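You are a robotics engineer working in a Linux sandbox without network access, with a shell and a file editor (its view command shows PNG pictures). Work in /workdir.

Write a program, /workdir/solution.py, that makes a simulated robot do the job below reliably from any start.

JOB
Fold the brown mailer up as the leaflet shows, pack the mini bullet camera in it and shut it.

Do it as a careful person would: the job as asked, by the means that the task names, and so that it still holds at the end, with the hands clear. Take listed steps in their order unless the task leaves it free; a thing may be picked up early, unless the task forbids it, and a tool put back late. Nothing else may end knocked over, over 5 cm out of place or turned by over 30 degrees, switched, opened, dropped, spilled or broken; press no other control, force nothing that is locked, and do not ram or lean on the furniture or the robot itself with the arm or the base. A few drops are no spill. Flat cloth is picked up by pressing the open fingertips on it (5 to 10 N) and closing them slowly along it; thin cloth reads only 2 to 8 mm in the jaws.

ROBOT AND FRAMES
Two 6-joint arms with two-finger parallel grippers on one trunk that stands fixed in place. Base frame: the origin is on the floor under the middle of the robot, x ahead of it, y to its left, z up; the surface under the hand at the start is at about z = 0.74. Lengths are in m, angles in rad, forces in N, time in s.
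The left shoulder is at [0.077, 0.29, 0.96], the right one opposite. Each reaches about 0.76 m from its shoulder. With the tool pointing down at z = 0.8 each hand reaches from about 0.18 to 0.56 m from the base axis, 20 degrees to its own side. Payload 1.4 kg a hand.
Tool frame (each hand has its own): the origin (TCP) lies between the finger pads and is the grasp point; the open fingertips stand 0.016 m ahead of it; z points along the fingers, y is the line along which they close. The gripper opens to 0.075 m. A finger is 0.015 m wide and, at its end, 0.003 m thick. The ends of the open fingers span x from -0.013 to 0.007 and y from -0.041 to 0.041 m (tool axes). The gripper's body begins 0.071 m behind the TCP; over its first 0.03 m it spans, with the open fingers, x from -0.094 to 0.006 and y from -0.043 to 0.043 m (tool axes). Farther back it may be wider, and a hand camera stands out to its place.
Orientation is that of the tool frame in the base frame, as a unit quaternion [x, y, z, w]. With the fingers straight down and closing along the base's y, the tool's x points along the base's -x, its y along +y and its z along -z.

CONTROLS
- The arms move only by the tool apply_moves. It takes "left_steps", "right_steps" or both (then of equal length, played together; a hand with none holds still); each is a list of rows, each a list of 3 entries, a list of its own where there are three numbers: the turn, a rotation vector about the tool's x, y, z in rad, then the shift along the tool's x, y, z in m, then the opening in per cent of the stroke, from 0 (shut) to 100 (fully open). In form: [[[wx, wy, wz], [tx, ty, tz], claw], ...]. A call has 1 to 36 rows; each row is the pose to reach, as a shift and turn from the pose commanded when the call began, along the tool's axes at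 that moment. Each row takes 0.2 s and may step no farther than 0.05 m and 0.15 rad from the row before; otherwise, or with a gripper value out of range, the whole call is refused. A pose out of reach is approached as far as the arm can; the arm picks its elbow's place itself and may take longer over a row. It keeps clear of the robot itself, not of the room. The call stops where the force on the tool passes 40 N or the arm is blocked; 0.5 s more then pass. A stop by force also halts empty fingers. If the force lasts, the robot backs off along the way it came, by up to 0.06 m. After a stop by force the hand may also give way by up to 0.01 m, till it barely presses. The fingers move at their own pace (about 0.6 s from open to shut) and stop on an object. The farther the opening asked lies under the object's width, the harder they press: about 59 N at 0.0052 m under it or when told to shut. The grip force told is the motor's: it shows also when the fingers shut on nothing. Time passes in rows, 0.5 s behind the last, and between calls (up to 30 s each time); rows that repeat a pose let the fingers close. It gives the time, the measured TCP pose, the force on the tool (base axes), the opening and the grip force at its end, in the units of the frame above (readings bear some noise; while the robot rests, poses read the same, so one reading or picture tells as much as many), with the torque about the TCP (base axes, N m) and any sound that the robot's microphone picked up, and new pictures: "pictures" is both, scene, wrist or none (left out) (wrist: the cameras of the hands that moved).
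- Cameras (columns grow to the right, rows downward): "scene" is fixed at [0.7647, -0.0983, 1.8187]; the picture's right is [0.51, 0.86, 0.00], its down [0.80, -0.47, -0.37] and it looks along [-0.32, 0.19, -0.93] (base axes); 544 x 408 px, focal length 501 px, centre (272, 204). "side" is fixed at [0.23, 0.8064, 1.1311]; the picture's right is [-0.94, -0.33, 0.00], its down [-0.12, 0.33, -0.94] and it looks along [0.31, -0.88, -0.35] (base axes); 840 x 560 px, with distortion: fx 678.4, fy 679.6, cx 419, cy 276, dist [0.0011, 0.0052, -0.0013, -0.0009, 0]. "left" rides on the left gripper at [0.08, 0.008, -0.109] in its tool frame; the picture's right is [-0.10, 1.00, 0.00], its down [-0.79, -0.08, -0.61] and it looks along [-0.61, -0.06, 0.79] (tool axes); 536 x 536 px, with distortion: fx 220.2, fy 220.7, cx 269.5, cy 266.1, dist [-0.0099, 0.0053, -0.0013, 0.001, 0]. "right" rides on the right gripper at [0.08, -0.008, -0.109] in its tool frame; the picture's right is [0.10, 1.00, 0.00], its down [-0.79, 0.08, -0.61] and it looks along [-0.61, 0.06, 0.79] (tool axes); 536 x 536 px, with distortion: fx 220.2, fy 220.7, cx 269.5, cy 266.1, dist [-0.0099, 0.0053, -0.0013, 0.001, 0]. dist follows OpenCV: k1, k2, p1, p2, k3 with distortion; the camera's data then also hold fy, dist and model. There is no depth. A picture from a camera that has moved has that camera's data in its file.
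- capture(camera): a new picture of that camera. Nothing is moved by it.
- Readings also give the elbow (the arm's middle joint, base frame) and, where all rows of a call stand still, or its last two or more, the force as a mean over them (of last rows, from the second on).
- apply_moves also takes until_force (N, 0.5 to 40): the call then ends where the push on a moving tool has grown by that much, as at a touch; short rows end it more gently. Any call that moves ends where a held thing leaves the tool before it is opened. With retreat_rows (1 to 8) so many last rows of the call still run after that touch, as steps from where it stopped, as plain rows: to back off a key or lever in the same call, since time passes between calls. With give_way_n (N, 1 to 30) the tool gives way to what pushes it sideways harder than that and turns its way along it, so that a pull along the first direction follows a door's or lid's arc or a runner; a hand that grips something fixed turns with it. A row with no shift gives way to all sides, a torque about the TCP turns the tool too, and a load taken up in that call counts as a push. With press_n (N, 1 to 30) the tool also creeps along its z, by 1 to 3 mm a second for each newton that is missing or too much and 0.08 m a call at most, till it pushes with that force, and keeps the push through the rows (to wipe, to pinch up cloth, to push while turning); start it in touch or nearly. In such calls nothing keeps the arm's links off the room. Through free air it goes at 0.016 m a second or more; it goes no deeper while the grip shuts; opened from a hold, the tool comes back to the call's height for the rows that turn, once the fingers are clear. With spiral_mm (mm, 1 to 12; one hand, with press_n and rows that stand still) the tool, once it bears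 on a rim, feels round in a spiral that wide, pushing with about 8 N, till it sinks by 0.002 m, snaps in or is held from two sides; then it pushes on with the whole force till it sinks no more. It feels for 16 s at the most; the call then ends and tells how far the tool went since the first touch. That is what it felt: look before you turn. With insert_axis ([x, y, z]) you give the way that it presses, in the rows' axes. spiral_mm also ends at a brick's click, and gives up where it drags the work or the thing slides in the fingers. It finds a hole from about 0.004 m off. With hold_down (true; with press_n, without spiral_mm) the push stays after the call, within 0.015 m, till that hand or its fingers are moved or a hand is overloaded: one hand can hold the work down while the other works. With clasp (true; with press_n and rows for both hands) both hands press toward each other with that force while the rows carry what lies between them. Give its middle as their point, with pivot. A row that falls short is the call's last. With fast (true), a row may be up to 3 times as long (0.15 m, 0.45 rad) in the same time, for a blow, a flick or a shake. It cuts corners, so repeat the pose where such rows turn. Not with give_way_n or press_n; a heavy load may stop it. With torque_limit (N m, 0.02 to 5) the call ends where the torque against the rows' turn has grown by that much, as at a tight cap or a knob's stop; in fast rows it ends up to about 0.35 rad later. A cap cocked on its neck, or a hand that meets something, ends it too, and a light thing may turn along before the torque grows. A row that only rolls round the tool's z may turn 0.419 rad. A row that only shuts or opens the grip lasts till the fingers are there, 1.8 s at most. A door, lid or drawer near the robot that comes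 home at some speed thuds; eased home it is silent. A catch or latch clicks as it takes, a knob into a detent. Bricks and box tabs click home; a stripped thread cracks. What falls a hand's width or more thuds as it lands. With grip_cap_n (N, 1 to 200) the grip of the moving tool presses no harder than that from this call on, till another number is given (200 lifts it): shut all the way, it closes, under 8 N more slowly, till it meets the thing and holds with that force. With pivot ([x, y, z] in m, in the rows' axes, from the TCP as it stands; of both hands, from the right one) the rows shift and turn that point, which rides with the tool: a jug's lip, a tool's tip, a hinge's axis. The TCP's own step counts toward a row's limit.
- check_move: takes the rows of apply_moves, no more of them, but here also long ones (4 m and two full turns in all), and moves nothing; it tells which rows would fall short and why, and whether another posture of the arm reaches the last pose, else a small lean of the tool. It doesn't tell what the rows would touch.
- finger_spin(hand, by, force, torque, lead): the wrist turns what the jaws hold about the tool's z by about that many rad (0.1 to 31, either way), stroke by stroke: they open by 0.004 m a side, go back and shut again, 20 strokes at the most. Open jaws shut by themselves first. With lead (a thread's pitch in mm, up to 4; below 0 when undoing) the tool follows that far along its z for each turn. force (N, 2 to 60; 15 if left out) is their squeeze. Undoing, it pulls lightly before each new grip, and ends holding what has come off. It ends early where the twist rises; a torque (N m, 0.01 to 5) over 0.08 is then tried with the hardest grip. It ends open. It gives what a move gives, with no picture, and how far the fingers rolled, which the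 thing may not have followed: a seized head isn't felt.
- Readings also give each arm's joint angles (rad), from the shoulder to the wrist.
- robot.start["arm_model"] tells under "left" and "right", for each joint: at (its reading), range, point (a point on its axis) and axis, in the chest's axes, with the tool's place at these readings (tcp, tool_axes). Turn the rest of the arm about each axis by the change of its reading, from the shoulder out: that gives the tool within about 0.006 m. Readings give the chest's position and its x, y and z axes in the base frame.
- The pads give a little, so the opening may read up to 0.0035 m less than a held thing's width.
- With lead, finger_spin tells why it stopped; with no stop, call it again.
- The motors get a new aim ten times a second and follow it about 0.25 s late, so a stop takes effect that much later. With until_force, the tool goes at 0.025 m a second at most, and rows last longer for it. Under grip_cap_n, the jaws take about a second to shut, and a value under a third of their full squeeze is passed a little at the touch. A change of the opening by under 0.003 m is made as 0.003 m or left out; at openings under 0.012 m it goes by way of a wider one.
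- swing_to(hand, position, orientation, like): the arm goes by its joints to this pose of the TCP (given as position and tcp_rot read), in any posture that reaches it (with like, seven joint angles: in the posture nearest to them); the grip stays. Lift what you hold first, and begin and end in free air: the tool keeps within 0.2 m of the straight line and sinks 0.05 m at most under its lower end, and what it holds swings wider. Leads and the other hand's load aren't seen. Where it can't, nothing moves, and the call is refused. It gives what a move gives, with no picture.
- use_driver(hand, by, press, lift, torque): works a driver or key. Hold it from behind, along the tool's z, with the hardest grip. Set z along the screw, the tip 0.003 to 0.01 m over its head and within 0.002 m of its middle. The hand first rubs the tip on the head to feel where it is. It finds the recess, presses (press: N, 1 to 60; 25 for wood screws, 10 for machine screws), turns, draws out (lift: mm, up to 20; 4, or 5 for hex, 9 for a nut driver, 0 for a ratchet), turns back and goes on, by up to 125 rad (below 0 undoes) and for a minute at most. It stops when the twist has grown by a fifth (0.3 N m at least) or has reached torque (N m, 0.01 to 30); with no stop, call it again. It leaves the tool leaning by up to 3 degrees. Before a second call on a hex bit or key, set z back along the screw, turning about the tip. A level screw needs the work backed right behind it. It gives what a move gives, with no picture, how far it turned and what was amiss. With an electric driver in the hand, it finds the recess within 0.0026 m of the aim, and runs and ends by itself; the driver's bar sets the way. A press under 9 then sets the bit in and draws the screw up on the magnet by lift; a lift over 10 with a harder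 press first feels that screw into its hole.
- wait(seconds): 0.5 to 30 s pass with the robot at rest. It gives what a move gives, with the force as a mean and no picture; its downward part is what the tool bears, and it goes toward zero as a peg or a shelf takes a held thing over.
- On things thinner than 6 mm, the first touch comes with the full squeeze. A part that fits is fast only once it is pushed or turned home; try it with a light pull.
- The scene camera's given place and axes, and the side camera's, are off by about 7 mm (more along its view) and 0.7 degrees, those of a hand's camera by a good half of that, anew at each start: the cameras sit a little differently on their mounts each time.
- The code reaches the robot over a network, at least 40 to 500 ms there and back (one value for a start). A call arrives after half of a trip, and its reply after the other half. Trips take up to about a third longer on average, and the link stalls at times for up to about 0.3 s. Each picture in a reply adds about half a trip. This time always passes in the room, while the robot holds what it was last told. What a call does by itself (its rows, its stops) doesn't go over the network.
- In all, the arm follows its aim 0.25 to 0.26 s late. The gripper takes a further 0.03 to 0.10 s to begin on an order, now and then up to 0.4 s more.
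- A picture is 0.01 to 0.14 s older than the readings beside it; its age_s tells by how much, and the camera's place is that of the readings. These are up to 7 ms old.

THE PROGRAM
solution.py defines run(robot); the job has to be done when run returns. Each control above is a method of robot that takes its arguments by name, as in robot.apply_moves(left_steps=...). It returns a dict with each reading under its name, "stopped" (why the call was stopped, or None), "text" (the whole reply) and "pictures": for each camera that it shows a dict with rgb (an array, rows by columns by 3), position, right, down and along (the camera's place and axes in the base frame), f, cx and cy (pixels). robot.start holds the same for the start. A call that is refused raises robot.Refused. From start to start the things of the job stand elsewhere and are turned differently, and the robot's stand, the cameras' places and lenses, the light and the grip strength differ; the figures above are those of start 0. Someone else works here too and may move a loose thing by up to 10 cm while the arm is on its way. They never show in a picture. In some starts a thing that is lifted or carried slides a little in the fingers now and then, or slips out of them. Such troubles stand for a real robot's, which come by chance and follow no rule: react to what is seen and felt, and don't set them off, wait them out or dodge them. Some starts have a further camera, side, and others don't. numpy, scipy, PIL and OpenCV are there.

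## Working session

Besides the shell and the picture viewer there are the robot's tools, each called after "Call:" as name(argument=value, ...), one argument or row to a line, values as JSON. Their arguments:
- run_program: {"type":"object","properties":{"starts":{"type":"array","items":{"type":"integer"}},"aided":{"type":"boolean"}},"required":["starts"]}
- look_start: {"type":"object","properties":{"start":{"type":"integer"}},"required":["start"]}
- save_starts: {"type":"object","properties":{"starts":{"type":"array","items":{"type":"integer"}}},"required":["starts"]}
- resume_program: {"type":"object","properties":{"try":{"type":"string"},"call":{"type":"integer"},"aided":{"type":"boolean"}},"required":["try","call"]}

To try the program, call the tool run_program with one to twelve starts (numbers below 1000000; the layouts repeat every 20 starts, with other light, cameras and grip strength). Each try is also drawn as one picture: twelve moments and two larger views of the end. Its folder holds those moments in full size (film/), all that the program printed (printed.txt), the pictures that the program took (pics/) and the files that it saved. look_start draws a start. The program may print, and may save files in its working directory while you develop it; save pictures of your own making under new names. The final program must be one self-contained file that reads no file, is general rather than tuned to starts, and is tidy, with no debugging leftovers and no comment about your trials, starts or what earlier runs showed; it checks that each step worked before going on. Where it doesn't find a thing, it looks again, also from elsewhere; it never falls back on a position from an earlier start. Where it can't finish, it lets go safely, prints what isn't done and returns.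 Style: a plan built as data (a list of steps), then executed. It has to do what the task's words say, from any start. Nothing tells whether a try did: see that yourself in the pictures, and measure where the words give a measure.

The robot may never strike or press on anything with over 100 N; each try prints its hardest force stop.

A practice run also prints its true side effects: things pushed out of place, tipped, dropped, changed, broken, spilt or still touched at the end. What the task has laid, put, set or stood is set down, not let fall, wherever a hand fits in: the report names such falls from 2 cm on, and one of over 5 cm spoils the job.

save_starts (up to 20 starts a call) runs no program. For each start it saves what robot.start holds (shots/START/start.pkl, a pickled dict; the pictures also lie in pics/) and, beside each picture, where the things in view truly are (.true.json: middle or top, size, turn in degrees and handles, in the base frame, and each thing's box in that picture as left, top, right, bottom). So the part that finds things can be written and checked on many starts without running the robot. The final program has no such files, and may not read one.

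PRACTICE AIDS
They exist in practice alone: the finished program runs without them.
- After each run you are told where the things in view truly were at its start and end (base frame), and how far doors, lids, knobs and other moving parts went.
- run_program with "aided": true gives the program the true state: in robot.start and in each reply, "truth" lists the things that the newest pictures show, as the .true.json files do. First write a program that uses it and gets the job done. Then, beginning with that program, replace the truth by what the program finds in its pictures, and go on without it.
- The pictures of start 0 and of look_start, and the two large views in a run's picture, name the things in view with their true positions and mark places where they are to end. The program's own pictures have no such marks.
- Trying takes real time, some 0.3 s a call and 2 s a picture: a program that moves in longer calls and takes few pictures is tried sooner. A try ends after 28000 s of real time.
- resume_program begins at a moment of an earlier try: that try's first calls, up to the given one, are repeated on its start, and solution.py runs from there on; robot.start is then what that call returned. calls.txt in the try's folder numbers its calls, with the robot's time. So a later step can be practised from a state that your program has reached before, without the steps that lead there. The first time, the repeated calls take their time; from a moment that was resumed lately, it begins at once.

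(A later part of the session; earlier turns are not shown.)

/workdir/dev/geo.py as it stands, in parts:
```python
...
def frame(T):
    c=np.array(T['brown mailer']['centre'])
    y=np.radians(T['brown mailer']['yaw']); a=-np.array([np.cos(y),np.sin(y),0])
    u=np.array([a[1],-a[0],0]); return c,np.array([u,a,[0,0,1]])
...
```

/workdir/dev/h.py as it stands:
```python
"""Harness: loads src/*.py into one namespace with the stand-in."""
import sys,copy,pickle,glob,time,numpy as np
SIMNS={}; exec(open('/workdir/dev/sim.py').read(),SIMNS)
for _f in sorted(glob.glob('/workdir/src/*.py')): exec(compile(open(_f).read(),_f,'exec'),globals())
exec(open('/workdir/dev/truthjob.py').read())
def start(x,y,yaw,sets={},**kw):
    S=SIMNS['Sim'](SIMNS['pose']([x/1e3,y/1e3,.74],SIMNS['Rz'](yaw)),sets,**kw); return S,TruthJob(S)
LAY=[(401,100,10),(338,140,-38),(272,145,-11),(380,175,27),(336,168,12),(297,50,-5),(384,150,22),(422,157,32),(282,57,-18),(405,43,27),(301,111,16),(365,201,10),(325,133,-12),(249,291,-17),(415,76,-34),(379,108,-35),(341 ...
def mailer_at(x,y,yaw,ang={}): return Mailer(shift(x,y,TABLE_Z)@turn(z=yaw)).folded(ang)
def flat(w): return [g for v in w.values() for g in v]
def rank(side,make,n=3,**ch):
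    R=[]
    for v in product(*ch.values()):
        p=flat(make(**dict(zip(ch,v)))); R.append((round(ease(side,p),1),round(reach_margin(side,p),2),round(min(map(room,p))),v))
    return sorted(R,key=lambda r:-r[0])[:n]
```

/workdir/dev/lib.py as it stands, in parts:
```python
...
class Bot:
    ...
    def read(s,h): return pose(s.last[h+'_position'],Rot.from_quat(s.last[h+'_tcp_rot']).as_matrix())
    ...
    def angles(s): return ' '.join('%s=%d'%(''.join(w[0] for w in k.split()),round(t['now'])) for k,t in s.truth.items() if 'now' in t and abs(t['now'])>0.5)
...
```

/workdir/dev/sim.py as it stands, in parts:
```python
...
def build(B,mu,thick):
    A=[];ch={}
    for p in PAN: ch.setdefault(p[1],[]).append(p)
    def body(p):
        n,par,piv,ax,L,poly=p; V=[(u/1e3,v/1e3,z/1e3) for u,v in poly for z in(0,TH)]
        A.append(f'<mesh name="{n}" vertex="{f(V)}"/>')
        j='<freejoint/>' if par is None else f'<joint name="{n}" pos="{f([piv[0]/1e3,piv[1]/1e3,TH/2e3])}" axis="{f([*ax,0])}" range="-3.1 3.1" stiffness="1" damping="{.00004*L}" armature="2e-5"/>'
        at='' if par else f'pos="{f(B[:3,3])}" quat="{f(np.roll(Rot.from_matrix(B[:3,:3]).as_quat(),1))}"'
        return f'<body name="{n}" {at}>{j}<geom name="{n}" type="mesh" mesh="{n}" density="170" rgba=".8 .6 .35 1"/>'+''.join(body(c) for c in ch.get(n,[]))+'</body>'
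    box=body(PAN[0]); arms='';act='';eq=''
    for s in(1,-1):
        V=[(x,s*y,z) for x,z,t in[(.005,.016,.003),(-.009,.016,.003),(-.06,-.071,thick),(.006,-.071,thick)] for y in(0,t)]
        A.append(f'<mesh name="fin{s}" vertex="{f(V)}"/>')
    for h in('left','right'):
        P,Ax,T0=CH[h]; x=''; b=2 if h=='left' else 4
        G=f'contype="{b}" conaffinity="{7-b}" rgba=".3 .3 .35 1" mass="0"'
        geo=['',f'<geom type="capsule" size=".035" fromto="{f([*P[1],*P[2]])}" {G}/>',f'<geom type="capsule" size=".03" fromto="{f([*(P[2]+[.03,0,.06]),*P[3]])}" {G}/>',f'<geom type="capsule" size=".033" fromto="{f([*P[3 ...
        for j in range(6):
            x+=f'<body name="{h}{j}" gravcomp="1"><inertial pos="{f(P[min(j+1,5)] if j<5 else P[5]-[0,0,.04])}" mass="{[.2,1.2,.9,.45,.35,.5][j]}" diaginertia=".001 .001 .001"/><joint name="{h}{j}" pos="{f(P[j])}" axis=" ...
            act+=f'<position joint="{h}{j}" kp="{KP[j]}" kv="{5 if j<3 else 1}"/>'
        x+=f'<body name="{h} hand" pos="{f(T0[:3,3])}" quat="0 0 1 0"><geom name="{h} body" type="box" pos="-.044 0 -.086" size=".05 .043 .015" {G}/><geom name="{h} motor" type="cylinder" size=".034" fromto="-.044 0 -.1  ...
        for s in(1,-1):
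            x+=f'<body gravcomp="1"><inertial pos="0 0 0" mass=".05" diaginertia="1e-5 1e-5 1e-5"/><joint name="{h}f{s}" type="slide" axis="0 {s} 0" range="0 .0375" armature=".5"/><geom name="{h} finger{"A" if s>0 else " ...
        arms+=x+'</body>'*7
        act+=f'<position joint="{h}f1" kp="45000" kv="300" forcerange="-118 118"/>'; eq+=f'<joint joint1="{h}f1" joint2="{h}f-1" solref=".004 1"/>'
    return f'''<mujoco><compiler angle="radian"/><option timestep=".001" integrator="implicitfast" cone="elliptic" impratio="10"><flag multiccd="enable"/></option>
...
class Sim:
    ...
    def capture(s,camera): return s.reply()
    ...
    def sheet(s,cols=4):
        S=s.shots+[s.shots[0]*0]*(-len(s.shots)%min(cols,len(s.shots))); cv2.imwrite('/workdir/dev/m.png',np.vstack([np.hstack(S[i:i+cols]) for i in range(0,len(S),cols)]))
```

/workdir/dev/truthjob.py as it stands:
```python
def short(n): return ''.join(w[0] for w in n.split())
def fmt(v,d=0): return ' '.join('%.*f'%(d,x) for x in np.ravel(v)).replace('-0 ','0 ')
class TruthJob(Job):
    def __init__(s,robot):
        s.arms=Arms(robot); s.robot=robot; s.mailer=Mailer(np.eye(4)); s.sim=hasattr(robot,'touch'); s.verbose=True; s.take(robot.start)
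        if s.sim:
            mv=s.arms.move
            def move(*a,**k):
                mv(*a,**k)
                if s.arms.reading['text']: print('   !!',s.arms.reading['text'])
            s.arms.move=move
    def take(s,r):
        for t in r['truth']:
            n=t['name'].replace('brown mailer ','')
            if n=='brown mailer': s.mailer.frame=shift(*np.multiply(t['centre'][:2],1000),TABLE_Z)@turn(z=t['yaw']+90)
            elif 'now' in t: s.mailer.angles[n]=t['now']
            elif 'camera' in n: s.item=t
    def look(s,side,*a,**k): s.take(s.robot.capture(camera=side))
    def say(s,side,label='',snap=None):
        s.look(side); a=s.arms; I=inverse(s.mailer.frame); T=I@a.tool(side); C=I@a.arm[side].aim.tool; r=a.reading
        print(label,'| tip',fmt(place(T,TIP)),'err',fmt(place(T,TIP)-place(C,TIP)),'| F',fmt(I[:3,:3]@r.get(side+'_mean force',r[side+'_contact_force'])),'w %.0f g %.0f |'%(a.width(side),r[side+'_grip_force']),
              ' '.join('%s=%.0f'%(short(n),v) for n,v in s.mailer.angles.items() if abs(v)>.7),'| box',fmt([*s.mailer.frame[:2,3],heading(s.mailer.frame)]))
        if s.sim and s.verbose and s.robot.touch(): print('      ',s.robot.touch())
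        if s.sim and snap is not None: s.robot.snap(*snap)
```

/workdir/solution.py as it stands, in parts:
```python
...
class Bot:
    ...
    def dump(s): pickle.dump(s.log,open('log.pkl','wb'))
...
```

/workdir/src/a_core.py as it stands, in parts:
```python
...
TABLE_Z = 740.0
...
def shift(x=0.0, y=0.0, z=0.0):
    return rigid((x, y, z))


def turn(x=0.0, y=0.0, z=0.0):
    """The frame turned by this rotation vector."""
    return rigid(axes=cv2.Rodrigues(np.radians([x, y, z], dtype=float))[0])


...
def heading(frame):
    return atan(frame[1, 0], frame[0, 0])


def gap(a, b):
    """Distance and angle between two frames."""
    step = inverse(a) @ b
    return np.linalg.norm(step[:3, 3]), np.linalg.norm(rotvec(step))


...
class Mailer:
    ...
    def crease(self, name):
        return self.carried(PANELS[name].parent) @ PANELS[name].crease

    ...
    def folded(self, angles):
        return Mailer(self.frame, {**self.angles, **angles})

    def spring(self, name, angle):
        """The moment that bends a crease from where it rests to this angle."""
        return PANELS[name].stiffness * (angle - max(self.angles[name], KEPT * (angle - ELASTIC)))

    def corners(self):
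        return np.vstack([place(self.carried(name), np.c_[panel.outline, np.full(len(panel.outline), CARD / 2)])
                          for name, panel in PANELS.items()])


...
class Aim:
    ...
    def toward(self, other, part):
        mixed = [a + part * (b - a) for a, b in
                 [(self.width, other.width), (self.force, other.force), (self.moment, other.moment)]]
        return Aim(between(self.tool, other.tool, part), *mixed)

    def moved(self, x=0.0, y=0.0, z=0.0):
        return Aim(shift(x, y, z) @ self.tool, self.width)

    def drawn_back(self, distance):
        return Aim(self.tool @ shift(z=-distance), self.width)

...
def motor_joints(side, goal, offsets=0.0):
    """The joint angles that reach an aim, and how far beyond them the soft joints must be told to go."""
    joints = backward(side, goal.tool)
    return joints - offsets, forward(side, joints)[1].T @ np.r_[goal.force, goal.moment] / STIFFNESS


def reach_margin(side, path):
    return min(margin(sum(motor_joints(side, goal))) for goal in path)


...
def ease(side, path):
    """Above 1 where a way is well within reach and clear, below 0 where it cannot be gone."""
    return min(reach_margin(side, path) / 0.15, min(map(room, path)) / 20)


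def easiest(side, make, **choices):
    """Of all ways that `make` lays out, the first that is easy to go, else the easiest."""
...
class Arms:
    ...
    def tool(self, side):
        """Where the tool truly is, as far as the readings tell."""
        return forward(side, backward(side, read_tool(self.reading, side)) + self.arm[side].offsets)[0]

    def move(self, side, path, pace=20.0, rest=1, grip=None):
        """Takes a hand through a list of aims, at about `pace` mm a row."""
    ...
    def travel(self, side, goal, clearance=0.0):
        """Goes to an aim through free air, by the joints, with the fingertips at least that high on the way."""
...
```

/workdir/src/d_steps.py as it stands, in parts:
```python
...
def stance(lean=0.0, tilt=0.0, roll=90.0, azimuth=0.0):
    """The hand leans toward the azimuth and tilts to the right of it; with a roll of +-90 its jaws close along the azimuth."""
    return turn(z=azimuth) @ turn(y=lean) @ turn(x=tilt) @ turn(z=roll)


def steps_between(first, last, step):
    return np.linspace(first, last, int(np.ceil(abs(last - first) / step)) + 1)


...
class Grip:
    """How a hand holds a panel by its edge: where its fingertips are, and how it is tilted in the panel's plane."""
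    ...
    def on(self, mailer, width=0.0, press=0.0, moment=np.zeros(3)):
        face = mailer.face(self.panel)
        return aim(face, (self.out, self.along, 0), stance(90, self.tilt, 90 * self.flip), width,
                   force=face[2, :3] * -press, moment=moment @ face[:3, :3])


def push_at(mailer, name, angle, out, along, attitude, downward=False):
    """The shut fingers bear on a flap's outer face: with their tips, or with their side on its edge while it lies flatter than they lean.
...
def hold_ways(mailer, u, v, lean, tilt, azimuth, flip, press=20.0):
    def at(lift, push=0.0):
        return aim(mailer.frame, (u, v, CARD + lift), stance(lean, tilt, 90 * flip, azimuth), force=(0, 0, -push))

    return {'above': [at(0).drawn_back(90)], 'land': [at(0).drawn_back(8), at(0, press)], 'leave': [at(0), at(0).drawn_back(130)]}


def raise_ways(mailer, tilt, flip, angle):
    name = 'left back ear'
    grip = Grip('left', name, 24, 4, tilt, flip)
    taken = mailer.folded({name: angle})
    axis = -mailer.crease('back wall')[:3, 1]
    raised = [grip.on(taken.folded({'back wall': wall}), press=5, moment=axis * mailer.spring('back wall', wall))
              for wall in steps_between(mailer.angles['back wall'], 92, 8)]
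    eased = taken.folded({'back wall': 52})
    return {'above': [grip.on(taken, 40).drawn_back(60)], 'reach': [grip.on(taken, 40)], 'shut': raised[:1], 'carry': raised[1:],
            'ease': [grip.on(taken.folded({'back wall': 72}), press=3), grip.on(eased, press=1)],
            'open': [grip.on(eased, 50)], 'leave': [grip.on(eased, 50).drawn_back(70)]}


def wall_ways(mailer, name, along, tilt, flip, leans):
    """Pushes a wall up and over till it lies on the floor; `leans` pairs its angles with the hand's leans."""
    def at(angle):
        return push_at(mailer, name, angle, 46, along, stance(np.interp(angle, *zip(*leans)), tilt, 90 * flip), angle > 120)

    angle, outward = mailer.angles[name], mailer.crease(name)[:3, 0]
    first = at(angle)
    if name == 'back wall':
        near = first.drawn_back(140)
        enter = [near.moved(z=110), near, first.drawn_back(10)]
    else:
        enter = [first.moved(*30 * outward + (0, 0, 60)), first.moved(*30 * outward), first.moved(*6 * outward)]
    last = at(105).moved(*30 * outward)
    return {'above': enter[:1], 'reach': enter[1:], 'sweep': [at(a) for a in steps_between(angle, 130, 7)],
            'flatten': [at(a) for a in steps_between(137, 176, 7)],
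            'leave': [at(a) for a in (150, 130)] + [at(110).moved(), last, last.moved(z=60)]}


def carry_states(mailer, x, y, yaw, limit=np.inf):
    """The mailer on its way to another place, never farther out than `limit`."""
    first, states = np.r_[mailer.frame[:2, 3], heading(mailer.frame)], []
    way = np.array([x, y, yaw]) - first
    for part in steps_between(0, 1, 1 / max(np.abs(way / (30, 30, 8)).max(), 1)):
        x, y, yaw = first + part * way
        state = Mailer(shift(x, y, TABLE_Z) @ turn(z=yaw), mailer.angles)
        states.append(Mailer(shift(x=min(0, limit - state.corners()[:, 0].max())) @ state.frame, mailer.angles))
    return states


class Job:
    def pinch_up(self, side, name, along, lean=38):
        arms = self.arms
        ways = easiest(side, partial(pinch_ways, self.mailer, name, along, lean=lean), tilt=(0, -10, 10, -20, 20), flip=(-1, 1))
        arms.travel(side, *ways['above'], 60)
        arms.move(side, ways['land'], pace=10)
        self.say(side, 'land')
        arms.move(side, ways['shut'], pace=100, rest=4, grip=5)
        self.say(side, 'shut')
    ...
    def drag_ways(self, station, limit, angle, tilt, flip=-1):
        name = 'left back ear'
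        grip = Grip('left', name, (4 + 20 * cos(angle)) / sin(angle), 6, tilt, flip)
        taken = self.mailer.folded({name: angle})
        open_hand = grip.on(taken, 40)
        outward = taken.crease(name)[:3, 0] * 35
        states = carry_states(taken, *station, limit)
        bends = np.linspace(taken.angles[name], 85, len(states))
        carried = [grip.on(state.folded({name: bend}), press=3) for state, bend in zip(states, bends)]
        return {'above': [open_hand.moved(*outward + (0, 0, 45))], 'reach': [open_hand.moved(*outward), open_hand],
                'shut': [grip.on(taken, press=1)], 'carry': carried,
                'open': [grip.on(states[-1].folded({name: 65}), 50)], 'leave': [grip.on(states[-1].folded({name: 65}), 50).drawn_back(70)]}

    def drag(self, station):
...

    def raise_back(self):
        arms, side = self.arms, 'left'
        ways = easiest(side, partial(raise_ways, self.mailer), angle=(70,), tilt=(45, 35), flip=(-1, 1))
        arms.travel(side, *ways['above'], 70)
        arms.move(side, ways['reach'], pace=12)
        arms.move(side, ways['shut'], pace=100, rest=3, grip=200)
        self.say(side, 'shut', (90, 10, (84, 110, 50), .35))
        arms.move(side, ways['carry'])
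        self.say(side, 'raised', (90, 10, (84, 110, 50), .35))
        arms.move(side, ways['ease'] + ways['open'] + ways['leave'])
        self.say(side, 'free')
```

```bash
cd /workdir; cat >> dev/h.py <<'E'
def why(side,ways):
    o=[]
    for k,p in ways.items():
        Q=np.array([sum(motor_joints(side,g)) for g in p]); M=np.minimum(Q-LOWER,UPPER-Q); i,j=np.unravel_index(M.argmin(),M.shape)
        o.append('%s[%d] j%d%s %.2f r%.0f'%(k,i,j+1,'+' if UPPER[j]-Q[i,j]<Q[i,j]-LOWER[j] else '-',M[i,j],min(map(room,p))))
    return ' | '.join(o)
E
cat > /tmp/t3.py <<'E'
exec(open('/workdir/dev/h.py').read())
for x,y,yaw in((330,30,85),(385,30,85)):
    m=mailer_at(x,y,yaw,{'left back ear':43,'front wall':18}); m2=m.folded({'back wall':46})
    for fl in(1,-1): print(x,fl,why('left',raise_ways(m,45,fl,85)))
    print(why('left',wall_ways(m2,'back wall',0,-10,-1,[(46,68),(100,20)])))
    for l in LAY[1],LAY[2],LAY[0]:
        J=TruthJob.__new__(TruthJob); J.mailer=mailer_at(*l,{'left back ear':25})
        print(why('left',J.drag_ways((x,y,yaw),x+220,55,-10)))
E
python3 /tmp/t3.py | sed 's/np.float64//g'
```

```text
330 1 above[0] j3+ 0.33 r38 | reach[0] j3+ 0.27 r28 | shut[0] j3+ 0.26 r28 | carry[11] j4+ 0.14 r11 | ease[0] j4+ 0.54 r15 | open[0] j4+ 0.89 r18 | leave[0] j4+ 0.62 r26
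330 -1 above[0] j3+ 0.38 r42 | reach[0] j3+ 0.32 r18 | shut[0] j3+ 0.31 r18 | carry[11] j6+ -0.62 r23 | ease[0] j6+ -0.41 r26 | open[0] j6+ -0.19 r31 | leave[0] j6+ -0.22 r36
above[0] j4+ 0.13 r55 | reach[1] j5- 0.36 r26 | sweep[0] j5- 0.37 r22 | flatten[6] j3+ 0.91 r42 | leave[3] j3+ 0.86 r43
above[0] j4+ 0.12 r106 | reach[0] j4+ 0.24 r61 | shut[0] j4+ 0.41 r61 | carry[16] j6+ -0.23 r1 | open[0] j6+ -0.46 r-10 | leave[0] j6+ -0.64 r-13
above[0] j4+ 0.81 r96 | reach[1] j5- 0.90 r61 | shut[0] j5- 0.91 r61 | carry[12] j6+ -0.23 r-3 | open[0] j6+ -0.46 r-10 | leave[0] j6+ -0.64 r-13
above[0] j5- 0.94 r106 | reach[0] j5- 0.94 r61 | shut[0] j5- 0.98 r61 | carry[10] j6+ -0.23 r-9 | open[0] j6+ -0.46 r-10 | leave[0] j6+ -0.64 r-13
385 1 above[0] j3+ 0.55 r71 | reach[0] j3+ 0.50 r28 | shut[0] j3+ 0.49 r28 | carry[11] j4+ 0.07 r18 | ease[0] j4+ 0.50 r67 | open[0] j4+ 0.84 r73 | leave[0] j4+ 0.59 r68
385 -1 above[0] j3+ 0.61 r60 | reach[0] j6+ 0.47 r18 | shut[0] j6+ 0.48 r18 | carry[11] j6+ -0.51 r25 | ease[0] j6+ -0.28 r81 | open[0] j6+ -0.05 r86 | leave[0] j6+ -0.08 r81
above[0] j4+ 0.12 r100 | reach[1] j5- 0.36 r26 | sweep[0] j5- 0.36 r22 | flatten[6] j3+ 1.14 r69 | leave[4] j4+ 0.93 r89
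above[0] j4+ 0.12 r106 | reach[0] j4+ 0.24 r61 | shut[0] j4+ 0.41 r61 | carry[16] j6+ -0.09 r56 | open[0] j6+ -0.24 r45 | leave[0] j6+ -0.38 r15
above[0] j4+ 0.81 r96 | reach[1] j5- 0.90 r61 | shut[0] j5- 0.91 r61 | carry[12] j6+ -0.09 r28 | open[0] j6+ -0.24 r45 | leave[0] j6+ -0.38 r15
above[0] j5- 0.94 r106 | reach[0] j5- 0.94 r61 | shut[0] j5- 0.98 r61 | carry[10] j6+ -0.09 r46 | open[0] j6+ -0.24 r45 | leave[0] j6+ -0.38 r15
```

```bash
cd /workdir
python3 - <<'E'
s=open('src/d_steps.py').read()
a=s.index('def raise_ways('); b=s.index('def wall_ways')
s=s[:a]+'''def raise_ways(mailer, station, angle, tilt, flip, top=130):
    """Raises the back wall by its left ear, which straightens meanwhile; the mailer slides along to its station."""
    name = 'left back ear'
    grip = Grip('left', name, 24, 4, tilt, flip)
    taken = mailer.folded({name: angle})
    raised = []
    for part in np.linspace(0, 1, 17):
        wall = np.interp(part, (0, 1), (mailer.angles['back wall'], top))
        state = taken.toward(station, part).folded({'back wall': wall, name: np.interp(wall, (30, 105), (angle, 0))})
        raised.append(grip.on(state, press=3 + 5 * part, moment=-state.crease('back wall')[:3, 1] * mailer.spring('back wall', wall)))
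    opened = grip.on(state, 24)
    return {'above': [grip.on(taken, 40).drawn_back(60)], 'reach': [grip.on(taken, 40)], 'shut': raised[:1], 'carry': raised[1:],
            'open': [opened], 'leave': [opened.drawn_back(70)]}


'''+s[b:]
a=s.index('def carry_states('); b=s.index('class Job')
s=s[:a]+'''def carry_states(mailer, station, limit=np.inf):
    """The mailer on its way to another place, never farther out than `limit`."""
    distance, angle = gap(mailer.frame, mailer.toward(station, 1).frame)
    states = [mailer.toward(station, part) for part in steps_between(0, 1, 1 / max(distance / 30, angle / 8, 1))]
    return [Mailer(shift(x=min(0, limit - state.corners()[:, 0].max())) @ state.frame, state.angles) for state in states]


'''+s[b:]
s=s.replace("carry_states(taken, *station, limit)","carry_states(taken, station, limit)")
open('src/d_steps.py','w').write(s)
s=open('src/a_core.py').read()
s=s.replace('''    def spring(self''','''    def toward(self, station, part):
        """The mailer so far on its way to a station (x, y, heading) on the table."""
        first = np.r_[self.frame[:2, 3], heading(self.frame)]
        x, y, yaw = first + part * (station - first)
        return Mailer(shift(x, y, TABLE_Z) @ turn(z=yaw), self.angles)

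    def spring(self''')
open('src/a_core.py','w').write(s)
E
cat > /tmp/t3.py <<'E'
exec(open('/workdir/dev/h.py').read())
for tilt in(40,48):
 for fl in(1,-1):
  for x in(285,390):
    R=[]
    for y in(50,120,190):
      for yaw in(0,15,30,45):
        for ang in(55,70):
            w=raise_ways(mailer_at(x,y,yaw),(380,40,0),ang,tilt,fl); R.append((round(ease('left',w['above']+w['shut']),1),y,yaw,ang))
    print(tilt,fl,x,sorted(R)[::-1][:5])
  R=[]
  for x in(340,380,410):
    for y in(0,50,100):
      for yaw in(-45,-30,-15,0,15):
            w=raise_ways(mailer_at(x,y,yaw),(x,y,yaw),60,tilt,fl); R.append((round(ease('left',w['carry'][-4:]+w['leave']),1),x,y,yaw))
  print('  end',sorted(R)[::-1][:5])
E
python3 /tmp/t3.py | sed 's/np.float64//g'
```

```text
40 1 285 [((-3.4), 190, 0, 55), ((-4.0), 190, 15, 55), ((-4.2), 120, 0, 55), ((-4.2), 50, 45, 70), ((-4.6), 190, 30, 55)]
40 1 390 [((-4.0), 50, 45, 70), ((-4.4), 190, 15, 55), ((-4.4), 120, 0, 55), ((-4.6), 190, 0, 55), ((-5.0), 50, 0, 55)]
  end [((-0.9), 410, 100, 15), ((-0.9), 410, 100, 0), ((-0.9), 410, 100, -15), ((-0.9), 410, 50, 15), ((-0.9), 410, 50, 0)]
40 -1 285 [((0.8), 190, 45, 70), ((0.8), 120, 45, 70), ((0.8), 120, 30, 70), ((0.8), 50, 45, 70), ((0.8), 50, 30, 70)]
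40 -1 390 [((0.8), 120, 45, 70), ((0.8), 50, 45, 70), ((0.1), 190, 45, 55), ((0.1), 120, 45, 55), ((0.1), 50, 45, 55)]
  end [((0.0), 410, 100, 15), ((0.0), 410, 100, 0), ((0.0), 410, 50, 15), ((0.0), 410, 50, 0), ((0.0), 410, 0, 15)]
48 1 285 [((-3.8), 190, 15, 55), ((-3.9), 120, 0, 55), ((-4.1), 190, 0, 55), ((-4.3), 190, 30, 55), ((-4.6), 120, 15, 55)]
48 1 390 [((-4.8), 190, 30, 55), ((-4.8), 120, 15, 55), ((-4.8), 50, 0, 55), ((-5.0), 190, 15, 55), ((-5.0), 120, 0, 55)]
  end [((-0.2), 410, 100, 15), ((-0.2), 410, 100, 0), ((-0.2), 410, 100, -15), ((-0.2), 410, 100, -30), ((-0.2), 410, 50, 15)]
48 -1 285 [((-0.0), 190, 45, 70), ((-0.0), 120, 45, 70), ((-0.0), 120, 30, 70), ((-0.0), 50, 45, 70), ((-0.0), 50, 30, 70)]
48 -1 390 [((-0.0), 50, 45, 70), ((-0.5), 120, 45, 70), ((-0.6), 120, 45, 55), ((-0.6), 50, 45, 55), ((-1.9), 190, 45, 55)]
  end [((0.8), 410, 100, 15), ((0.8), 410, 100, 0), ((0.8), 410, 50, 0), ((0.8), 410, 0, 15), ((0.8), 410, 0, 0)]
```

```bash
cd /workdir; python3 - <<'E'
s=open('src/d_steps.py').read()
s=s.replace("grip = Grip('left', name, 24, 4, tilt, flip)","grip = Grip('left', name, 27, -4, tilt, flip)")
s=s.replace("[grip.on(taken, 40).drawn_back(60)], 'reach': [grip.on(taken, 40)], 'shut': raised[:1]","[grip.on(taken, 70).moved(z=50)], 'reach': [grip.on(taken, 70)], 'shut': raised[:1]")
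s=s.replace("'open': [opened], 'leave': [opened.drawn_back(70)]}","'open': [opened], 'leave': [opened.drawn_back(50), opened.drawn_back(70).moved(z=60)]}")
s=s.replace("85, len(states))","98, len(states))")
a=s.index('    def raise_back(')
s=s[:a]+'''    def raise_back(self, station):
        arms, side = self.arms, 'left'
        ways = easiest(side, partial(raise_ways, self.mailer, station), angle=(80,), tilt=(44,), flip=(-1,))
        print(why(side, ways))
        arms.travel(side, *ways['above'], 70)
        arms.move(side, ways['reach'], pace=12)
        arms.move(side, ways['shut'], pace=100, rest=3, grip=200)
        self.say(side, 'shut', (90, 10, (84, 110, 50), .35))
        rest = self.mailer.angles['back wall']
        arms.move(side, ways['carry'][:8])
        self.say(side, 'half', (150, 30, (54, 60, 80), .45))
        arms.move(side, ways['carry'][8:])
        self.say(side, 'raised', (-10, 20, (54, 60, 80), .45))
        angle = self.mailer.angles['back wall']
        flat = easiest('right', partial(flatten_ways, self.mailer.folded({'back wall': rest}), 'back wall', angle, -30), lean=(8, 0), tilt=(0, 10, 20), flip=(1, -1))
        print(why('right', flat))
        arms.travel('right', *flat['above'], 70)
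        arms.move('right', flat['land'], pace=10)
        self.say('right', 'land', (-90, 10, (54, 0, 80), .45))
        arms.move(side, ways['open'], rest=3)
        arms.move(side, ways['leave'])
        self.say('right', 'alone')
        arms.move('right', flat['flatten'])
        self.say('right', 'flat', (-90, 10, (0, 0, 80), .45))
        arms.move('right', flat['leave'])
        self.say('right', 'free', (-90, 10, (54, 0, 80), .45))
'''
a=s.index('def wall_ways'); 
s=s[:a]+'''def flatten_ways(mailer, name, angle, along, lean, tilt, flip):
    """Presses a wall that leans over the floor right down."""
    def at(angle):
        return push_at(mailer, name, angle, 44, along, stance(lean, tilt, 90 * flip), downward=True)

    outward = mailer.crease(name)[:3, 0]
    near, clear = at(angle).moved(*8 * outward + (0, 0, 8)), at(115).moved(*50 * outward)
    return {'above': [near.moved(*25 * outward + (0, 0, 50))], 'land': [near, at(angle)],
            'flatten': [at(a) for a in steps_between(angle, 178, 7)[1:]],
            'leave': [at(150), at(128), at(115).moved(*10 * outward), clear]}


'''+s[a:]
open('src/d_steps.py','w').write(s)
E
cat > /tmp/t2.py <<'E'
exec(open('/workdir/dev/h.py').read())
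S,J=start(401,100,10)
J.pinch_up('left','left back ear',6)
S.shots=[];J.verbose=False
J.drag((385,80,45)); S.shots=[]; J.verbose=True
try: J.raise_back((370,30,-10))
finally: S.sheet(3)
E
time python3 /tmp/t2.py | sed 's/np.float64//g'
```

```text
land | tip 74 109 1 err -3 2 0 | F 1 -1 25 w 75 g 0 |  | box 401 100 10
       t>lfA @81 150 0 F-0.1 -0.9 5.9; bw>lfB @81 72 3 F-0.2 0 18.4
shut | tip 75 105 2 err -3 1 0 | F -9 4 24 w 65 g 5 |  | box 401 100 10
       bw>lfB @81 73 3 F-0.3 -4.2 22.4; lbe>lfA @82 138 0 F-0.1 5 -0.1
roll | tip 75 96 22 err -3 2 1 | F -29 22 23 w 57 g 4 | lbe=55 | box 401 100 10
       bw>lfB @82 72 3 F-0.8 -7.4 14; lbe>lfA @82 118 40 F0.1 7.5 7.9
free | tip 81 107 66 err 3 0 5 | F -2 0 -1 w 75 g 0 | lbe=24 | box 401 100 10
reach | tip 77 107 20 err 0 -1 0 | F 8 2 -2 w 40 g 0 | lbe=24 | box 401 100 10
shut | tip 78 105 20 err 2 -1 1 | F 2 0 -0 w -2 g 35 | bw=-3 l=2 lbe=44 low=-1 rbe=1 | box 395 106 6
carried | tip 77 89 22 err 2 -2 -5 | F -3 5 2 w 2 g 59 | bw=-3 l=3 lbe=95 low=-1 rbe=3 row=1 rwt=1 riw=1 rlw=3 | box 391 79 45
free | tip 77 141 88 err 0 0 0 | F 0 -2 -5 w 50 g 0 | lbe=49 | box 393 73 45
above[0] j4+ 0.15 r69 | reach[0] j4+ 0.26 r19 | shut[0] j4+ 0.30 r19 | carry[0] j4+ 0.41 r15 | open[0] j6- 0.46 r15 | leave[1] j6- 0.20 r41
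shut | tip 90 93 18 err 7 -3 -10 | F -2 1 2 w -0 g 53 | lbe=79 | box 395 75 44
       lbe>lfA @96 93 13 F-0.8 25.2 -17.6; lbe>lfB @101 97 39 F2.2 -10.9 16.2
half | tip 85 70 26 err -6 13 -13 | F 5 -4 -2 w -3 g 36 | lbe=49 | box 329 89 18
raised | tip 88 49 8 err -11 14 -19 | F 1 2 10 w -3 g 35 | lbe=49 | box 338 77 17
       bw>lfB @92 53 3 F-1 2.1 4.5Traceback (most recent call last):
  File "/tmp/t2.py", line 6, in <module>
    try: J.raise_back((370,30,-10))
         ~~~~~~~~~~~~^^^^^^^^^^^^^^
  File "/workdir/src/d_steps.py", line 179, in raise_back
    flat = easiest('right', partial(flatten_ways, self.mailer.folded({'back wall': rest}), 'back wall', angle, -30), lean=(8, 0), tilt=(0, 10, 20), flip=(1, -1))
  File "/workdir/src/a_core.py", line 282, in easiest
    raise Trouble(f'the {side} arm cannot get there')
Trouble: the right arm cannot get there

real	0m7.735s
user	0m7.824s
sys	0m0.079s
```

```bash
cd /workdir; sed -i 's/mesh="fin{s}" friction="{mu}"/mesh="fin{s}" priority="1" solimp=".9995 .9999 .0002" friction="{mu}"/' dev/sim.py; time python3 /tmp/t2.py 2>&1| sed 's/np.float64//g' | tail -n +9
```

```text
shut | tip 78 106 20 err 2 -1 0 | F 2 0 -0 w 2 g 59 | bw=-3 l=2 lbe=45 low=-1 | box 395 105 7
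carried | tip 79 88 25 err 6 -12 -2 | F -3 6 3 w 2 g 59 | bw=-3 l=3 lbe=95 low=-1 row=-1 | box 398 73 45
free | tip 78 142 88 err 0 0 0 | F 0 -2 -5 w 50 g 0 | lbe=49 | box 394 72 45
above[0] j4+ 0.15 r69 | reach[0] j4+ 0.26 r19 | shut[0] j4+ 0.30 r19 | carry[0] j4+ 0.41 r15 | open[0] j6- 0.46 r15 | leave[1] j6- 0.20 r41
shut | tip 90 95 23 err 3 -6 -5 | F -2 0 3 w 2 g 59 | lbe=78 | box 399 68 46
       lbe>lfA @100 96 23 F-8 45.9 -67; lbe>lfB @102 94 25 F7.5 -45.8 69.6
half | tip 68 97 38 err 1 4 -2 | F 4 0 2 w -0 g 59 | bw=49 l=-1 lbe=63 | box 323 85 -5
       lbe>lfA @72 99 47 F91.7 63 -60.6; lbe>lfB @71 99 50 F-90.5 -60.3 61.1
raised | tip 82 88 24 err 4 -29 -3 | F -5 -8 36 w 4 g 59 | bw=28 l=-2 lbe=117 | box 325 241 -102
       bw>lfB @79 84 16 F-136.4 123.8 207.9; lbe>lfA @77 73 55 F8.3 84.7 -23.6; lbe>lfB @60 77 30 F126 -216.6 -154
Traceback (most recent call last):
  File "/tmp/t2.py", line 6, in <module>
    try: J.raise_back((370,30,-10))
         ~~~~~~~~~~~~^^^^^^^^^^^^^^
  File "/workdir/src/d_steps.py", line 179, in raise_back
    flat = easiest('right', partial(flatten_ways, self.mailer.folded({'back wall': rest}), 'back wall', angle, -30), lean=(8, 0), tilt=(0, 10, 20), flip=(1, -1))
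  File "/workdir/src/a_core.py", line 282, in easiest
    raise Trouble(f'the {side} arm cannot get there')
Trouble: the right arm cannot get there
real	0m10.768s
user	0m10.929s
sys	0m0.029s
```

```bash
cd /workdir; python3 - <<'E'
s=open('src/d_steps.py').read()
a=s.index('def raise_ways('); b=s.index('def flatten_ways')
s=s[:a]+'''def raise_ways(mailer, station, angle, tilt, flip):
    """Raises the back wall by its left ear, which straightens meanwhile; once past upright the mailer slides to its station."""
    name = 'left back ear'
    grip = Grip('left', name, 27, -4, tilt, flip)

    def at(wall, part=0.0):
        state = mailer.toward(station, part).folded({'back wall': wall, name: np.interp(wall, (10, 95), (angle, 0))})
        return grip.on(state, press=wall / 15, moment=-state.crease('back wall')[:3, 1] * mailer.spring('back wall', wall))

    rising = [at(wall) for wall in steps_between(mailer.angles['back wall'], 104, 8)]
    over = [at(104 + 26 * part, part) for part in np.linspace(0.2, 1, 5)]
    reach, opened = Aim(rising[0].tool, 70), Aim(over[-1].tool, 24)
    return {'above': [reach.moved(z=50)], 'reach': [reach], 'shut': rising[:1], 'rise': rising[1:], 'over': over,
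            'open': [opened], 'leave': [opened.drawn_back(50), opened.drawn_back(70).moved(z=60)]}


'''+s[b:]
open('src/d_steps.py','w').write(s)
E
cat > /tmp/t3.py <<'E'
exec(open('/workdir/dev/h.py').read())
for x in(275,305,335):
    R=[]
    for y in(20,60,100):
      for yaw in(-10,0,10,20,30,40):
        for ang in(70,):
            m=mailer_at(x,y,yaw); w=raise_ways(m,(380,40,0),ang,42,-1); h=hold_ways(m,-30,0,10,-25,180,1); h2=hold_ways(m,-30,0,10,-25,180,-1)
            R.append((round(reach_margin('left',w['above']+w['shut']+w['rise']),2),y,yaw,round(min(map(room,w['rise']))),round(ease('right',flat(h)),1),round(ease('right',flat(h2)),1)))
    print(x,sorted(R)[::-1][:6])
for st in((380,40,0),(380,40,-15),(400,20,-10)): print(why('left',raise_ways(mailer_at(305,60,10),st,70,42,-1)))
E
python3 /tmp/t3.py | sed 's/np.float64//g'
```

```text
275 [((0.03), 100, 20, 2, (-0.7), (0.6)), ((0.01), 20, 20, 2, (0.4), (0.6)), ((-0.0), 20, 10, 25, (-1.2), (0.6)), ((-0.01), 60, 20, 2, (-0.2), (0.6)), ((-0.01), 60, 10, 25, (-1.8), (0.6)), ((-0.04), 100, 10, 25, (-2.2), (0.6))]
305 [((0.1), 20, 20, 25, (0.8), (2.1)), ((0.06), 60, 20, 25, (0.2), (2.1)), ((0.02), 100, 20, 25, (-0.3), (2.1)), ((-0.0), 20, 30, -9, (1.7), (2.1)), ((-0.04), 100, 30, -9, (1.2), (2.1)), ((-0.05), 60, 30, -9, (1.7), (2.1))]
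335 [((0.1), 20, 30, 20, (1.7), (2.8)), ((0.07), 100, 30, 20, (1.6), (2.8)), ((0.06), 60, 30, 20, (1.7), (2.8)), ((0.03), 20, 40, -17, (1.7), (2.7)), ((-0.04), 20, 20, 25, (1.2), (2.8)), ((-0.05), 60, 40, -17, (1.7), (2.8))]
above[0] j4+ -0.17 r65 | reach[0] j4+ -0.07 r15 | shut[0] j4+ -0.07 r15 | rise[0] j4+ 0.18 r25 | over[0] j3+ 0.31 r10 | open[0] j3+ 0.40 r10 | leave[0] j3+ 0.32 r36
above[0] j4+ -0.17 r65 | reach[0] j4+ -0.07 r15 | shut[0] j4+ -0.07 r15 | rise[0] j4+ 0.18 r25 | over[4] j6- 0.25 r10 | open[0] j6- 0.26 r10 | leave[1] j6- -0.06 r36
above[0] j4+ -0.17 r65 | reach[0] j4+ -0.07 r15 | shut[0] j4+ -0.07 r15 | rise[0] j4+ 0.18 r25 | over[0] j3+ 0.36 r10 | open[0] j6- 0.46 r10 | leave[1] j6- 0.22 r36
```

```bash
cd /workdir; python3 - <<'E'
s=open('src/d_steps.py').read()
a=s.index('def raise_ways('); b=s.index('def flatten_ways')
s=s[:a]+'''def raise_ways(mailer, station, angle, tilt, flip):
    """Raises the back wall by its left ear: the mailer slides to its station, then the ear straightens as the wall comes over."""
    name = 'left back ear'
    grip = Grip('left', name, 27, -4, tilt, flip)

    def at(wall, part=1.0):
        state = mailer.toward(station, part).folded({'back wall': wall, name: np.interp(wall, (36, 92), (angle, 0))})
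        return grip.on(state, press=wall / 15, moment=-state.crease('back wall')[:3, 1] * mailer.spring('back wall', wall))

    sliding = [at(np.interp(part, (0, 1), (mailer.angles['back wall'], 36)), part) for part in np.linspace(0, 1, 7)]
    reach, opened = Aim(sliding[0].tool, 64), Aim(at(130).tool, 24)
    return {'above': [reach.moved(z=50)], 'reach': [reach], 'shut': sliding[:1], 'slide': sliding[1:],
            'rise': [at(wall) for wall in steps_between(42, 104, 6)], 'over': [at(wall) for wall in steps_between(110, 130, 7)],
            'open': [opened], 'leave': [opened.drawn_back(50), opened.drawn_back(70).moved(z=60)]}


'''+s[b:]
s=s.replace("angle=(80,), tilt=(44,)","angle=(70,), tilt=(42,)")
s=s.replace('''        arms.move(side, ways['carry'][:8])
        self.say(side, 'half', (150, 30, (54, 60, 80), .45))
        arms.move(side, ways['carry'][8:])
''','''        arms.move(side, ways['slide'])
        self.say(side, 'slid')
        hold = hold_ways(self.mailer, -28, 10, 10, -25, 180, -1)
        arms.travel('right', *hold['above'], 70)
        arms.move('right', hold['land'])
        arms.move(side, ways['rise'])
        self.say(side, 'half', (150, 30, (54, 60, 80), .45))
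        arms.move('right', hold['leave'] + [hold['leave'][-1].moved(y=-80)])
        self.say(side, 'alone')
        arms.move(side, ways['over'])
''')
open('src/d_steps.py','w').write(s)
E
sed -i 's/(370,30,-10)/(355,30,0)/;s/(385,80,45)/(350,80,42)/' /tmp/t2.py;  time python3 /tmp/t2.py 2>&1| sed 's/np.float64//g' | tail -n +11
```

```text
free | tip 78 142 88 err 0 0 0 | F 0 -2 -5 w 50 g 0 | lbe=49 | box 359 71 42
above[0] j4+ 0.35 r65 | reach[0] j4+ 0.47 r15 | shut[0] j4+ 0.47 r15 | slide[1] j4+ 0.46 r32 | rise[9] j6- 0.66 r25 | over[3] j3+ 0.29 r10 | open[0] j3+ 0.30 r10 | leave[0] j3+ 0.21 r36
shut | tip 87 101 29 err 1 -5 2 | F -4 1 3 w 2 g 59 | lbe=68 | box 366 67 43
       lbe>lfA @94 104 33 F-2.9 43.5 -50.5; lbe>lfB @94 103 39 F2.5 -43.5 50.8
slid | tip 66 101 43 err -4 -1 2 | F 9 -2 2 w 2 g 59 | bw=35 l=-1 lbe=69 | box 352 27 1
       lbe>lfA @69 103 50 F15.5 43.5 -51.7; lbe>lfB @65 103 56 F-15.8 -43.2 54.5
half | tip 46 120 33 err -1 1 -0 | F 6 2 3 w 2 g 59 | bw=103 lbe=2 | box 353 29 -1
       f>rfA @-33 -7 3 F-1.9 -1.9 26.2; lbe>lfA @45 124 40 F63.3 -13.2 -1.1; lbe>lfB @42 130 40 F-61.1 13.8 7.2
   !! HIT right body/tuck flap
alone | tip 43 117 30 err -10 -1 -4 | F 1 0 5 w -0 g 59 | bw=102 lbe=10 low=-1 lwt=1 | box 330 39 -9
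       lbe>lfA @43 117 30 F54.8 -9.8 -17.7; lbe>lfB @36 137 39 F-41.3 13.6 19.1
raised | tip 36 117 24 err -3 2 -3 | F 1 2 15 w 2 g 59 | bw=130 l=1 row=-1 | box 347 32 -1
       lbe>low @51 135 3 F0.2 0 -6.9; lbe>lfA @29 126 35 F52.3 -7.2 33.4; lbe>lfB @28 129 31 F-51.4 5.5 -26.3
above[0] j4+ 0.29 r171 | land[0] j4+ 0.54 r113 | flatten[0] j4+ 0.57 r81 | leave[3] j4+ 0.34 r102
   !! HIT left body/left lid wing
   !! HIT left body/left lid wing
land | tip 29 -34 36 err -1 -2 0 | F 6 2 10 w -3 g 35 | bw=130 l=1 lbe=-2 llw=-1 | box 346 33 1
       bw>rfA @28 -41 35 F3 0.3 7.7; lb>llw @-35 131 108 F2.7 -4.7 -3.3; lbe>lfA @29 125 35 F40.5 -1.5 46.4; lbe>lfB @29 128 30 F-39 -2.3 -42.7
   !! HIT left body/left lid wing
alone | tip 31 -34 37 err 0 -2 2 | F 5 1 10 w -3 g 35 | bw=127 l=1 | box 346 33 1
       bw>rfA @29 -41 36 F3.4 -0.4 12.3; lbe>low @51 135 3 F0 0 -1.2
flat | tip 26 -34 33 err 12 -2 29 | F 8 4 27 w -3 g 36 | bw=136 l=1 lbe=-1 rbe=-5 | box 346 33 1
       f>lbe @51 90 3 F0 0 40.9; f>rbe @51 -90 3 F0 0 38.8; bw>rfA @24 -41 32 F0.6 -1.7 27.5; lbe>low @51 93 3 F0 0.3 -19; rbe>row @51 -93 3 F0 -0.2 -3.3
free | tip 182 -21 41 err 2 -3 -1 | F -13 -11 -1 w -3 g 36 | bw=74 lbe=17 | box 259 37 -6
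real	0m16.245s
user	0m16.402s
sys	0m0.040s
```

```bash
cd /workdir; python3 - <<'E'
h=open('dev/h.py').read()
i=h.index('def short('); j=h.index('LAY=')
common=h[i:j]; k=h.index('def why(')
open('dev/h.py','w').write(h[:i]+h[j:k])
t=open('dev/truthjob.py').read()
t=common+h[k:]+t
t=t.replace("    def look(s,side,*a,**k): s.take(s.robot.capture(camera=side))\n","""    def look(s,side=None,*a,**k):
        for c in ['scene'] if s.sim else ['scene','side']: s.take(s.robot.capture(camera=c))
    def mark(s,name):
        if s.sim: return
        import pickle
        st={'n':s.robot.n,'frame':s.mailer.frame,'angles':s.mailer.angles,'arm':{h:{**vars(a),'aim':vars(a.aim)} for h,a in s.arms.arm.items()}}
        pickle.dump(st,open('state_%s.pkl'%name,'wb')); print('MARK',name,'call',s.robot.n)
    def restore(s,st):
        s.robot.n=st['n']; s.mailer=Mailer(st['frame'],st['angles'])
        for h,a in s.arms.arm.items(): vars(a).update(st['arm'][h]); a.aim=Aim(**a.aim)
""")
t+='''class Counted:
    def __init__(s,r): s.r=r; s.n=0; s.start=r.start; s.Refused=r.Refused
    def __getattr__(s,k):
        f=getattr(s.r,k)
        def g(**a):
            s.n+=1; o=f(**a)
            for w in('click','thud','crack','sound'):
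                if w in o['text']: print('   HEARD',[l for l in o['text'].split('\\n') if w in l]); break
            return o
        return g
DQ0={'left':np.radians([.53,-.51,1.55,-3.38,.29,1.2]),'right':np.radians([-.13,-.19,1.42,-1.93,-.68,-1.91])}
def run(robot):
    import pickle
    J=TruthJob(Counted(robot))
    for h in SIDES: J.arms.arm[h].offsets=DQ0[h]; a=J.arms.arm[h]; a.aim=Aim(J.arms.tool(h),a.aim.width)
    if STATE: J.restore(pickle.loads(STATE))
    try: go(J)
    except (Trouble,robot.Refused) as e: print('TROUBLE',str(e)[:600])
'''
t=t.replace("s.sim=hasattr(robot,'touch')","s.sim=type(robot).__name__=='Sim'")
open('dev/truthjob.py','w').write(t)
open('dev/build.py','w').write('''"""build.py exp.py [state.pkl]: makes an aided dev solution.py"""
import sys,glob,py_compile
st=open(sys.argv[2],'rb').read() if len(sys.argv)>2 else None
open('/workdir/solution.py','w').write('\\n\\n'.join(open(f).read() for f in sorted(glob.glob('/workdir/src/*.py'))+['/workdir/dev/truthjob.py',sys.argv[1]])+'\\nSTATE=%r\\n'%st)
py_compile.compile('/workdir/solution.py',doraise=True)
''')
s=open('src/d_steps.py').read()
s=s.replace("        angle = self.mailer.angles['back wall']\n        flat =","        self.mark('raised')\n        angle = self.mailer.angles['back wall']\n        flat =")
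s=s.replace("hold['leave'] + [hold['leave'][-1].moved(y=-80)])","[hold['leave'][0], hold['leave'][0].moved(-30, -40, 70), hold['leave'][0].moved(-50, -150, 120)])")
open('src/d_steps.py','w').write(s)
E
cat > dev/x1.py <<'E'
def go(J):
    J.look()
    J.pinch_up('left','left back ear',6)
    J.mark('pinched')
    J.drag((350,80,42))
    J.mark('dragged')
    J.raise_back((355,30,0))
    J.mark('back')
E
cat > dev/off.py <<'E'
"""off.py exp.py: runs go(J) on the stand-in"""
exec(open('/workdir/dev/h.py').read()); SETUP=((401,100,10),{}); exec(open(sys.argv[1]).read())
S,J=start(*SETUP[0],SETUP[1]); J.verbose='-v' in sys.argv
try: go(J)
except Trouble as e: print('TROUBLE',e)
if S.shots: S.sheet()
E
python3 dev/off.py dev/x1.py | tail -n 9; python3 dev/build.py dev/x1.py
```

```text
Traceback (most recent call last):
  File "<stdin>", line 2, in <module>
ValueError: substring not found
Traceback (most recent call last):
  File "/workdir/dev/off.py", line 4, in <module>
    try: go(J)
         ~~^^^
  File "<string>", line 2, in go
TypeError: TruthJob.look() missing 1 required positional argument: 'side'
python3.13: can't open file '/workdir/dev/build.py': [Errno 2] No such file or directory
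```

```bash
cd /workdir; cat dev/h.py | cut -c1-110
```

```text
"""Harness: loads src/*.py into one namespace with the stand-in."""
import sys,copy,pickle,glob,time,numpy as np
SIMNS={}; exec(open('/workdir/dev/sim.py').read(),SIMNS)
for _f in sorted(glob.glob('/workdir/src/*.py')): exec(compile(open(_f).read(),_f,'exec'),globals())
exec(open('/workdir/dev/truthjob.py').read())
def start(x,y,yaw,sets={},**kw):
    S=SIMNS['Sim'](SIMNS['pose']([x/1e3,y/1e3,.74],SIMNS['Rz'](yaw)),sets,**kw); return S,TruthJob(S)
LAY=[(401,100,10),(338,140,-38),(272,145,-11),(380,175,27),(336,168,12),(297,50,-5),(384,150,22),(422,157,32),
def mailer_at(x,y,yaw,ang={}): return Mailer(shift(x,y,TABLE_Z)@turn(z=yaw)).folded(ang)
def flat(w): return [g for v in w.values() for g in v]
def rank(side,make,n=3,**ch):
    R=[]
    for v in product(*ch.values()):
        p=flat(make(**dict(zip(ch,v)))); R.append((round(ease(side,p),1),round(reach_margin(side,p),2),round(m
    return sorted(R,key=lambda r:-r[0])[:n]
def why(side,ways):
    o=[]
    for k,p in ways.items():
        Q=np.array([sum(motor_joints(side,g)) for g in p]); M=np.minimum(Q-LOWER,UPPER-Q); i,j=np.unravel_inde
        o.append('%s[%d] j%d%s %.2f r%.0f'%(k,i,j+1,'+' if UPPER[j]-Q[i,j]<Q[i,j]-LOWER[j] else '-',M[i,j],min
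    return ' | '.join(o)
```

```bash
cd /workdir; python3 - <<'E'
h=open('dev/h.py').read()
k=h.index('def why(')
open('dev/h.py','w').write(h[:k])
t=h[k:]+open('dev/truthjob.py').read()
t=t.replace("    def look(s,side,*a,**k): s.take(s.robot.capture(camera=side))\n","""    def look(s,side=None,*a,**k):
        for c in ['scene'] if s.sim else ['scene','side']: s.take(s.robot.capture(camera=c))
    def mark(s,name):
        if s.sim: return
        import pickle
        st={'n':s.robot.n,'frame':s.mailer.frame,'angles':s.mailer.angles,'arm':{h:{**vars(a),'aim':vars(a.aim)} for h,a in s.arms.arm.items()}}
        pickle.dump(st,open('state_%s.pkl'%name,'wb')); print('MARK',name,'call',s.robot.n)
    def restore(s,st):
        s.robot.n=st['n']; s.mailer=Mailer(st['frame'],st['angles'])
        for h,a in s.arms.arm.items(): vars(a).update(st['arm'][h]); a.aim=Aim(**a.aim)
""")
t+='''class Counted:
    def __init__(s,r): s.r=r; s.n=0; s.start=r.start; s.Refused=r.Refused
    def __getattr__(s,k):
        f=getattr(s.r,k)
        def g(**a):
            s.n+=1; o=f(**a)
            for w in('click','thud','crack','sound'):
                if w in o['text']: print('   HEARD',[l for l in o['text'].split('\\n') if w in l]); break
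            return o
        return g
DQ0={'left':np.radians([.53,-.51,1.55,-3.38,.29,1.2]),'right':np.radians([-.13,-.19,1.42,-1.93,-.68,-1.91])}
def run(robot):
    import pickle
    J=TruthJob(Counted(robot))
    for h in SIDES: J.arms.arm[h].offsets=DQ0[h]; a=J.arms.arm[h]; a.aim=Aim(J.arms.tool(h),a.aim.width)
    if STATE: J.restore(pickle.loads(STATE))
    try: go(J)
    except (Trouble,robot.Refused) as e: print('TROUBLE',str(e)[:600])
'''
t=t.replace("s.sim=hasattr(robot,'touch')","s.sim=type(robot).__name__=='Sim'")
open('dev/truthjob.py','w').write(t)
open('dev/build.py','w').write('''"""build.py exp.py [state.pkl]: makes an aided dev solution.py"""
import sys,glob,py_compile
st=open(sys.argv[2],'rb').read() if len(sys.argv)>2 else None
open('/workdir/solution.py','w').write('\\n\\n'.join(open(f).read() for f in sorted(glob.glob('/workdir/src/*.py'))+['/workdir/dev/truthjob.py',sys.argv[1]])+'\\nSTATE=%r\\n'%st)
py_compile.compile('/workdir/solution.py',doraise=True)
''')
s=open('src/d_steps.py').read()
s=s.replace("        angle = self.mailer.angles['back wall']\n        flat =","        self.mark('raised')\n        angle = self.mailer.angles['back wall']\n        flat =")
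s=s.replace("hold['leave'] + [hold['leave'][-1].moved(y=-80)])","[hold['leave'][0], hold['leave'][0].moved(-30, -40, 70), hold['leave'][0].moved(-50, -150, 120)])")
open('src/d_steps.py','w').write(s)
E
python3 dev/off.py dev/x1.py | tail -n 9; python3 dev/build.py dev/x1.py
```

```text
raised | tip 35 115 24 err -4 -1 -3 | F 3 3 14 w 2 g 59 | bw=129 l=1 lbe=2 low=-1 lwt=1 | box 343 33 -3
above[0] j4+ 0.33 r171 | land[0] j4+ 0.57 r113 | flatten[0] j4+ 0.60 r81 | leave[3] j4+ 0.39 r102
   !! HIT left body/left lid wing
   !! HIT left body/left lid wing
land | tip 27 -33 39 err 8 0 3 | F 9 3 11 w -3 g 35 | bw=130 l=1 lbe=-5 | box 349 33 4
   !! HIT left body/left lid wing
alone | tip 28 -33 39 err 8 0 4 | F 8 2 11 w -3 g 35 | bw=130 l=1 | box 349 33 4
flat | tip 24 -33 36 err 20 -2 32 | F 9 3 28 w -3 g 36 | bw=137 l=1 lbe=-2 rbe=-6 | box 349 33 4
free | tip 179 -10 41 err 2 -2 -1 | F -10 -11 -1 w -3 g 36 | bw=74 lbe=13 | box 259 39 -11
```

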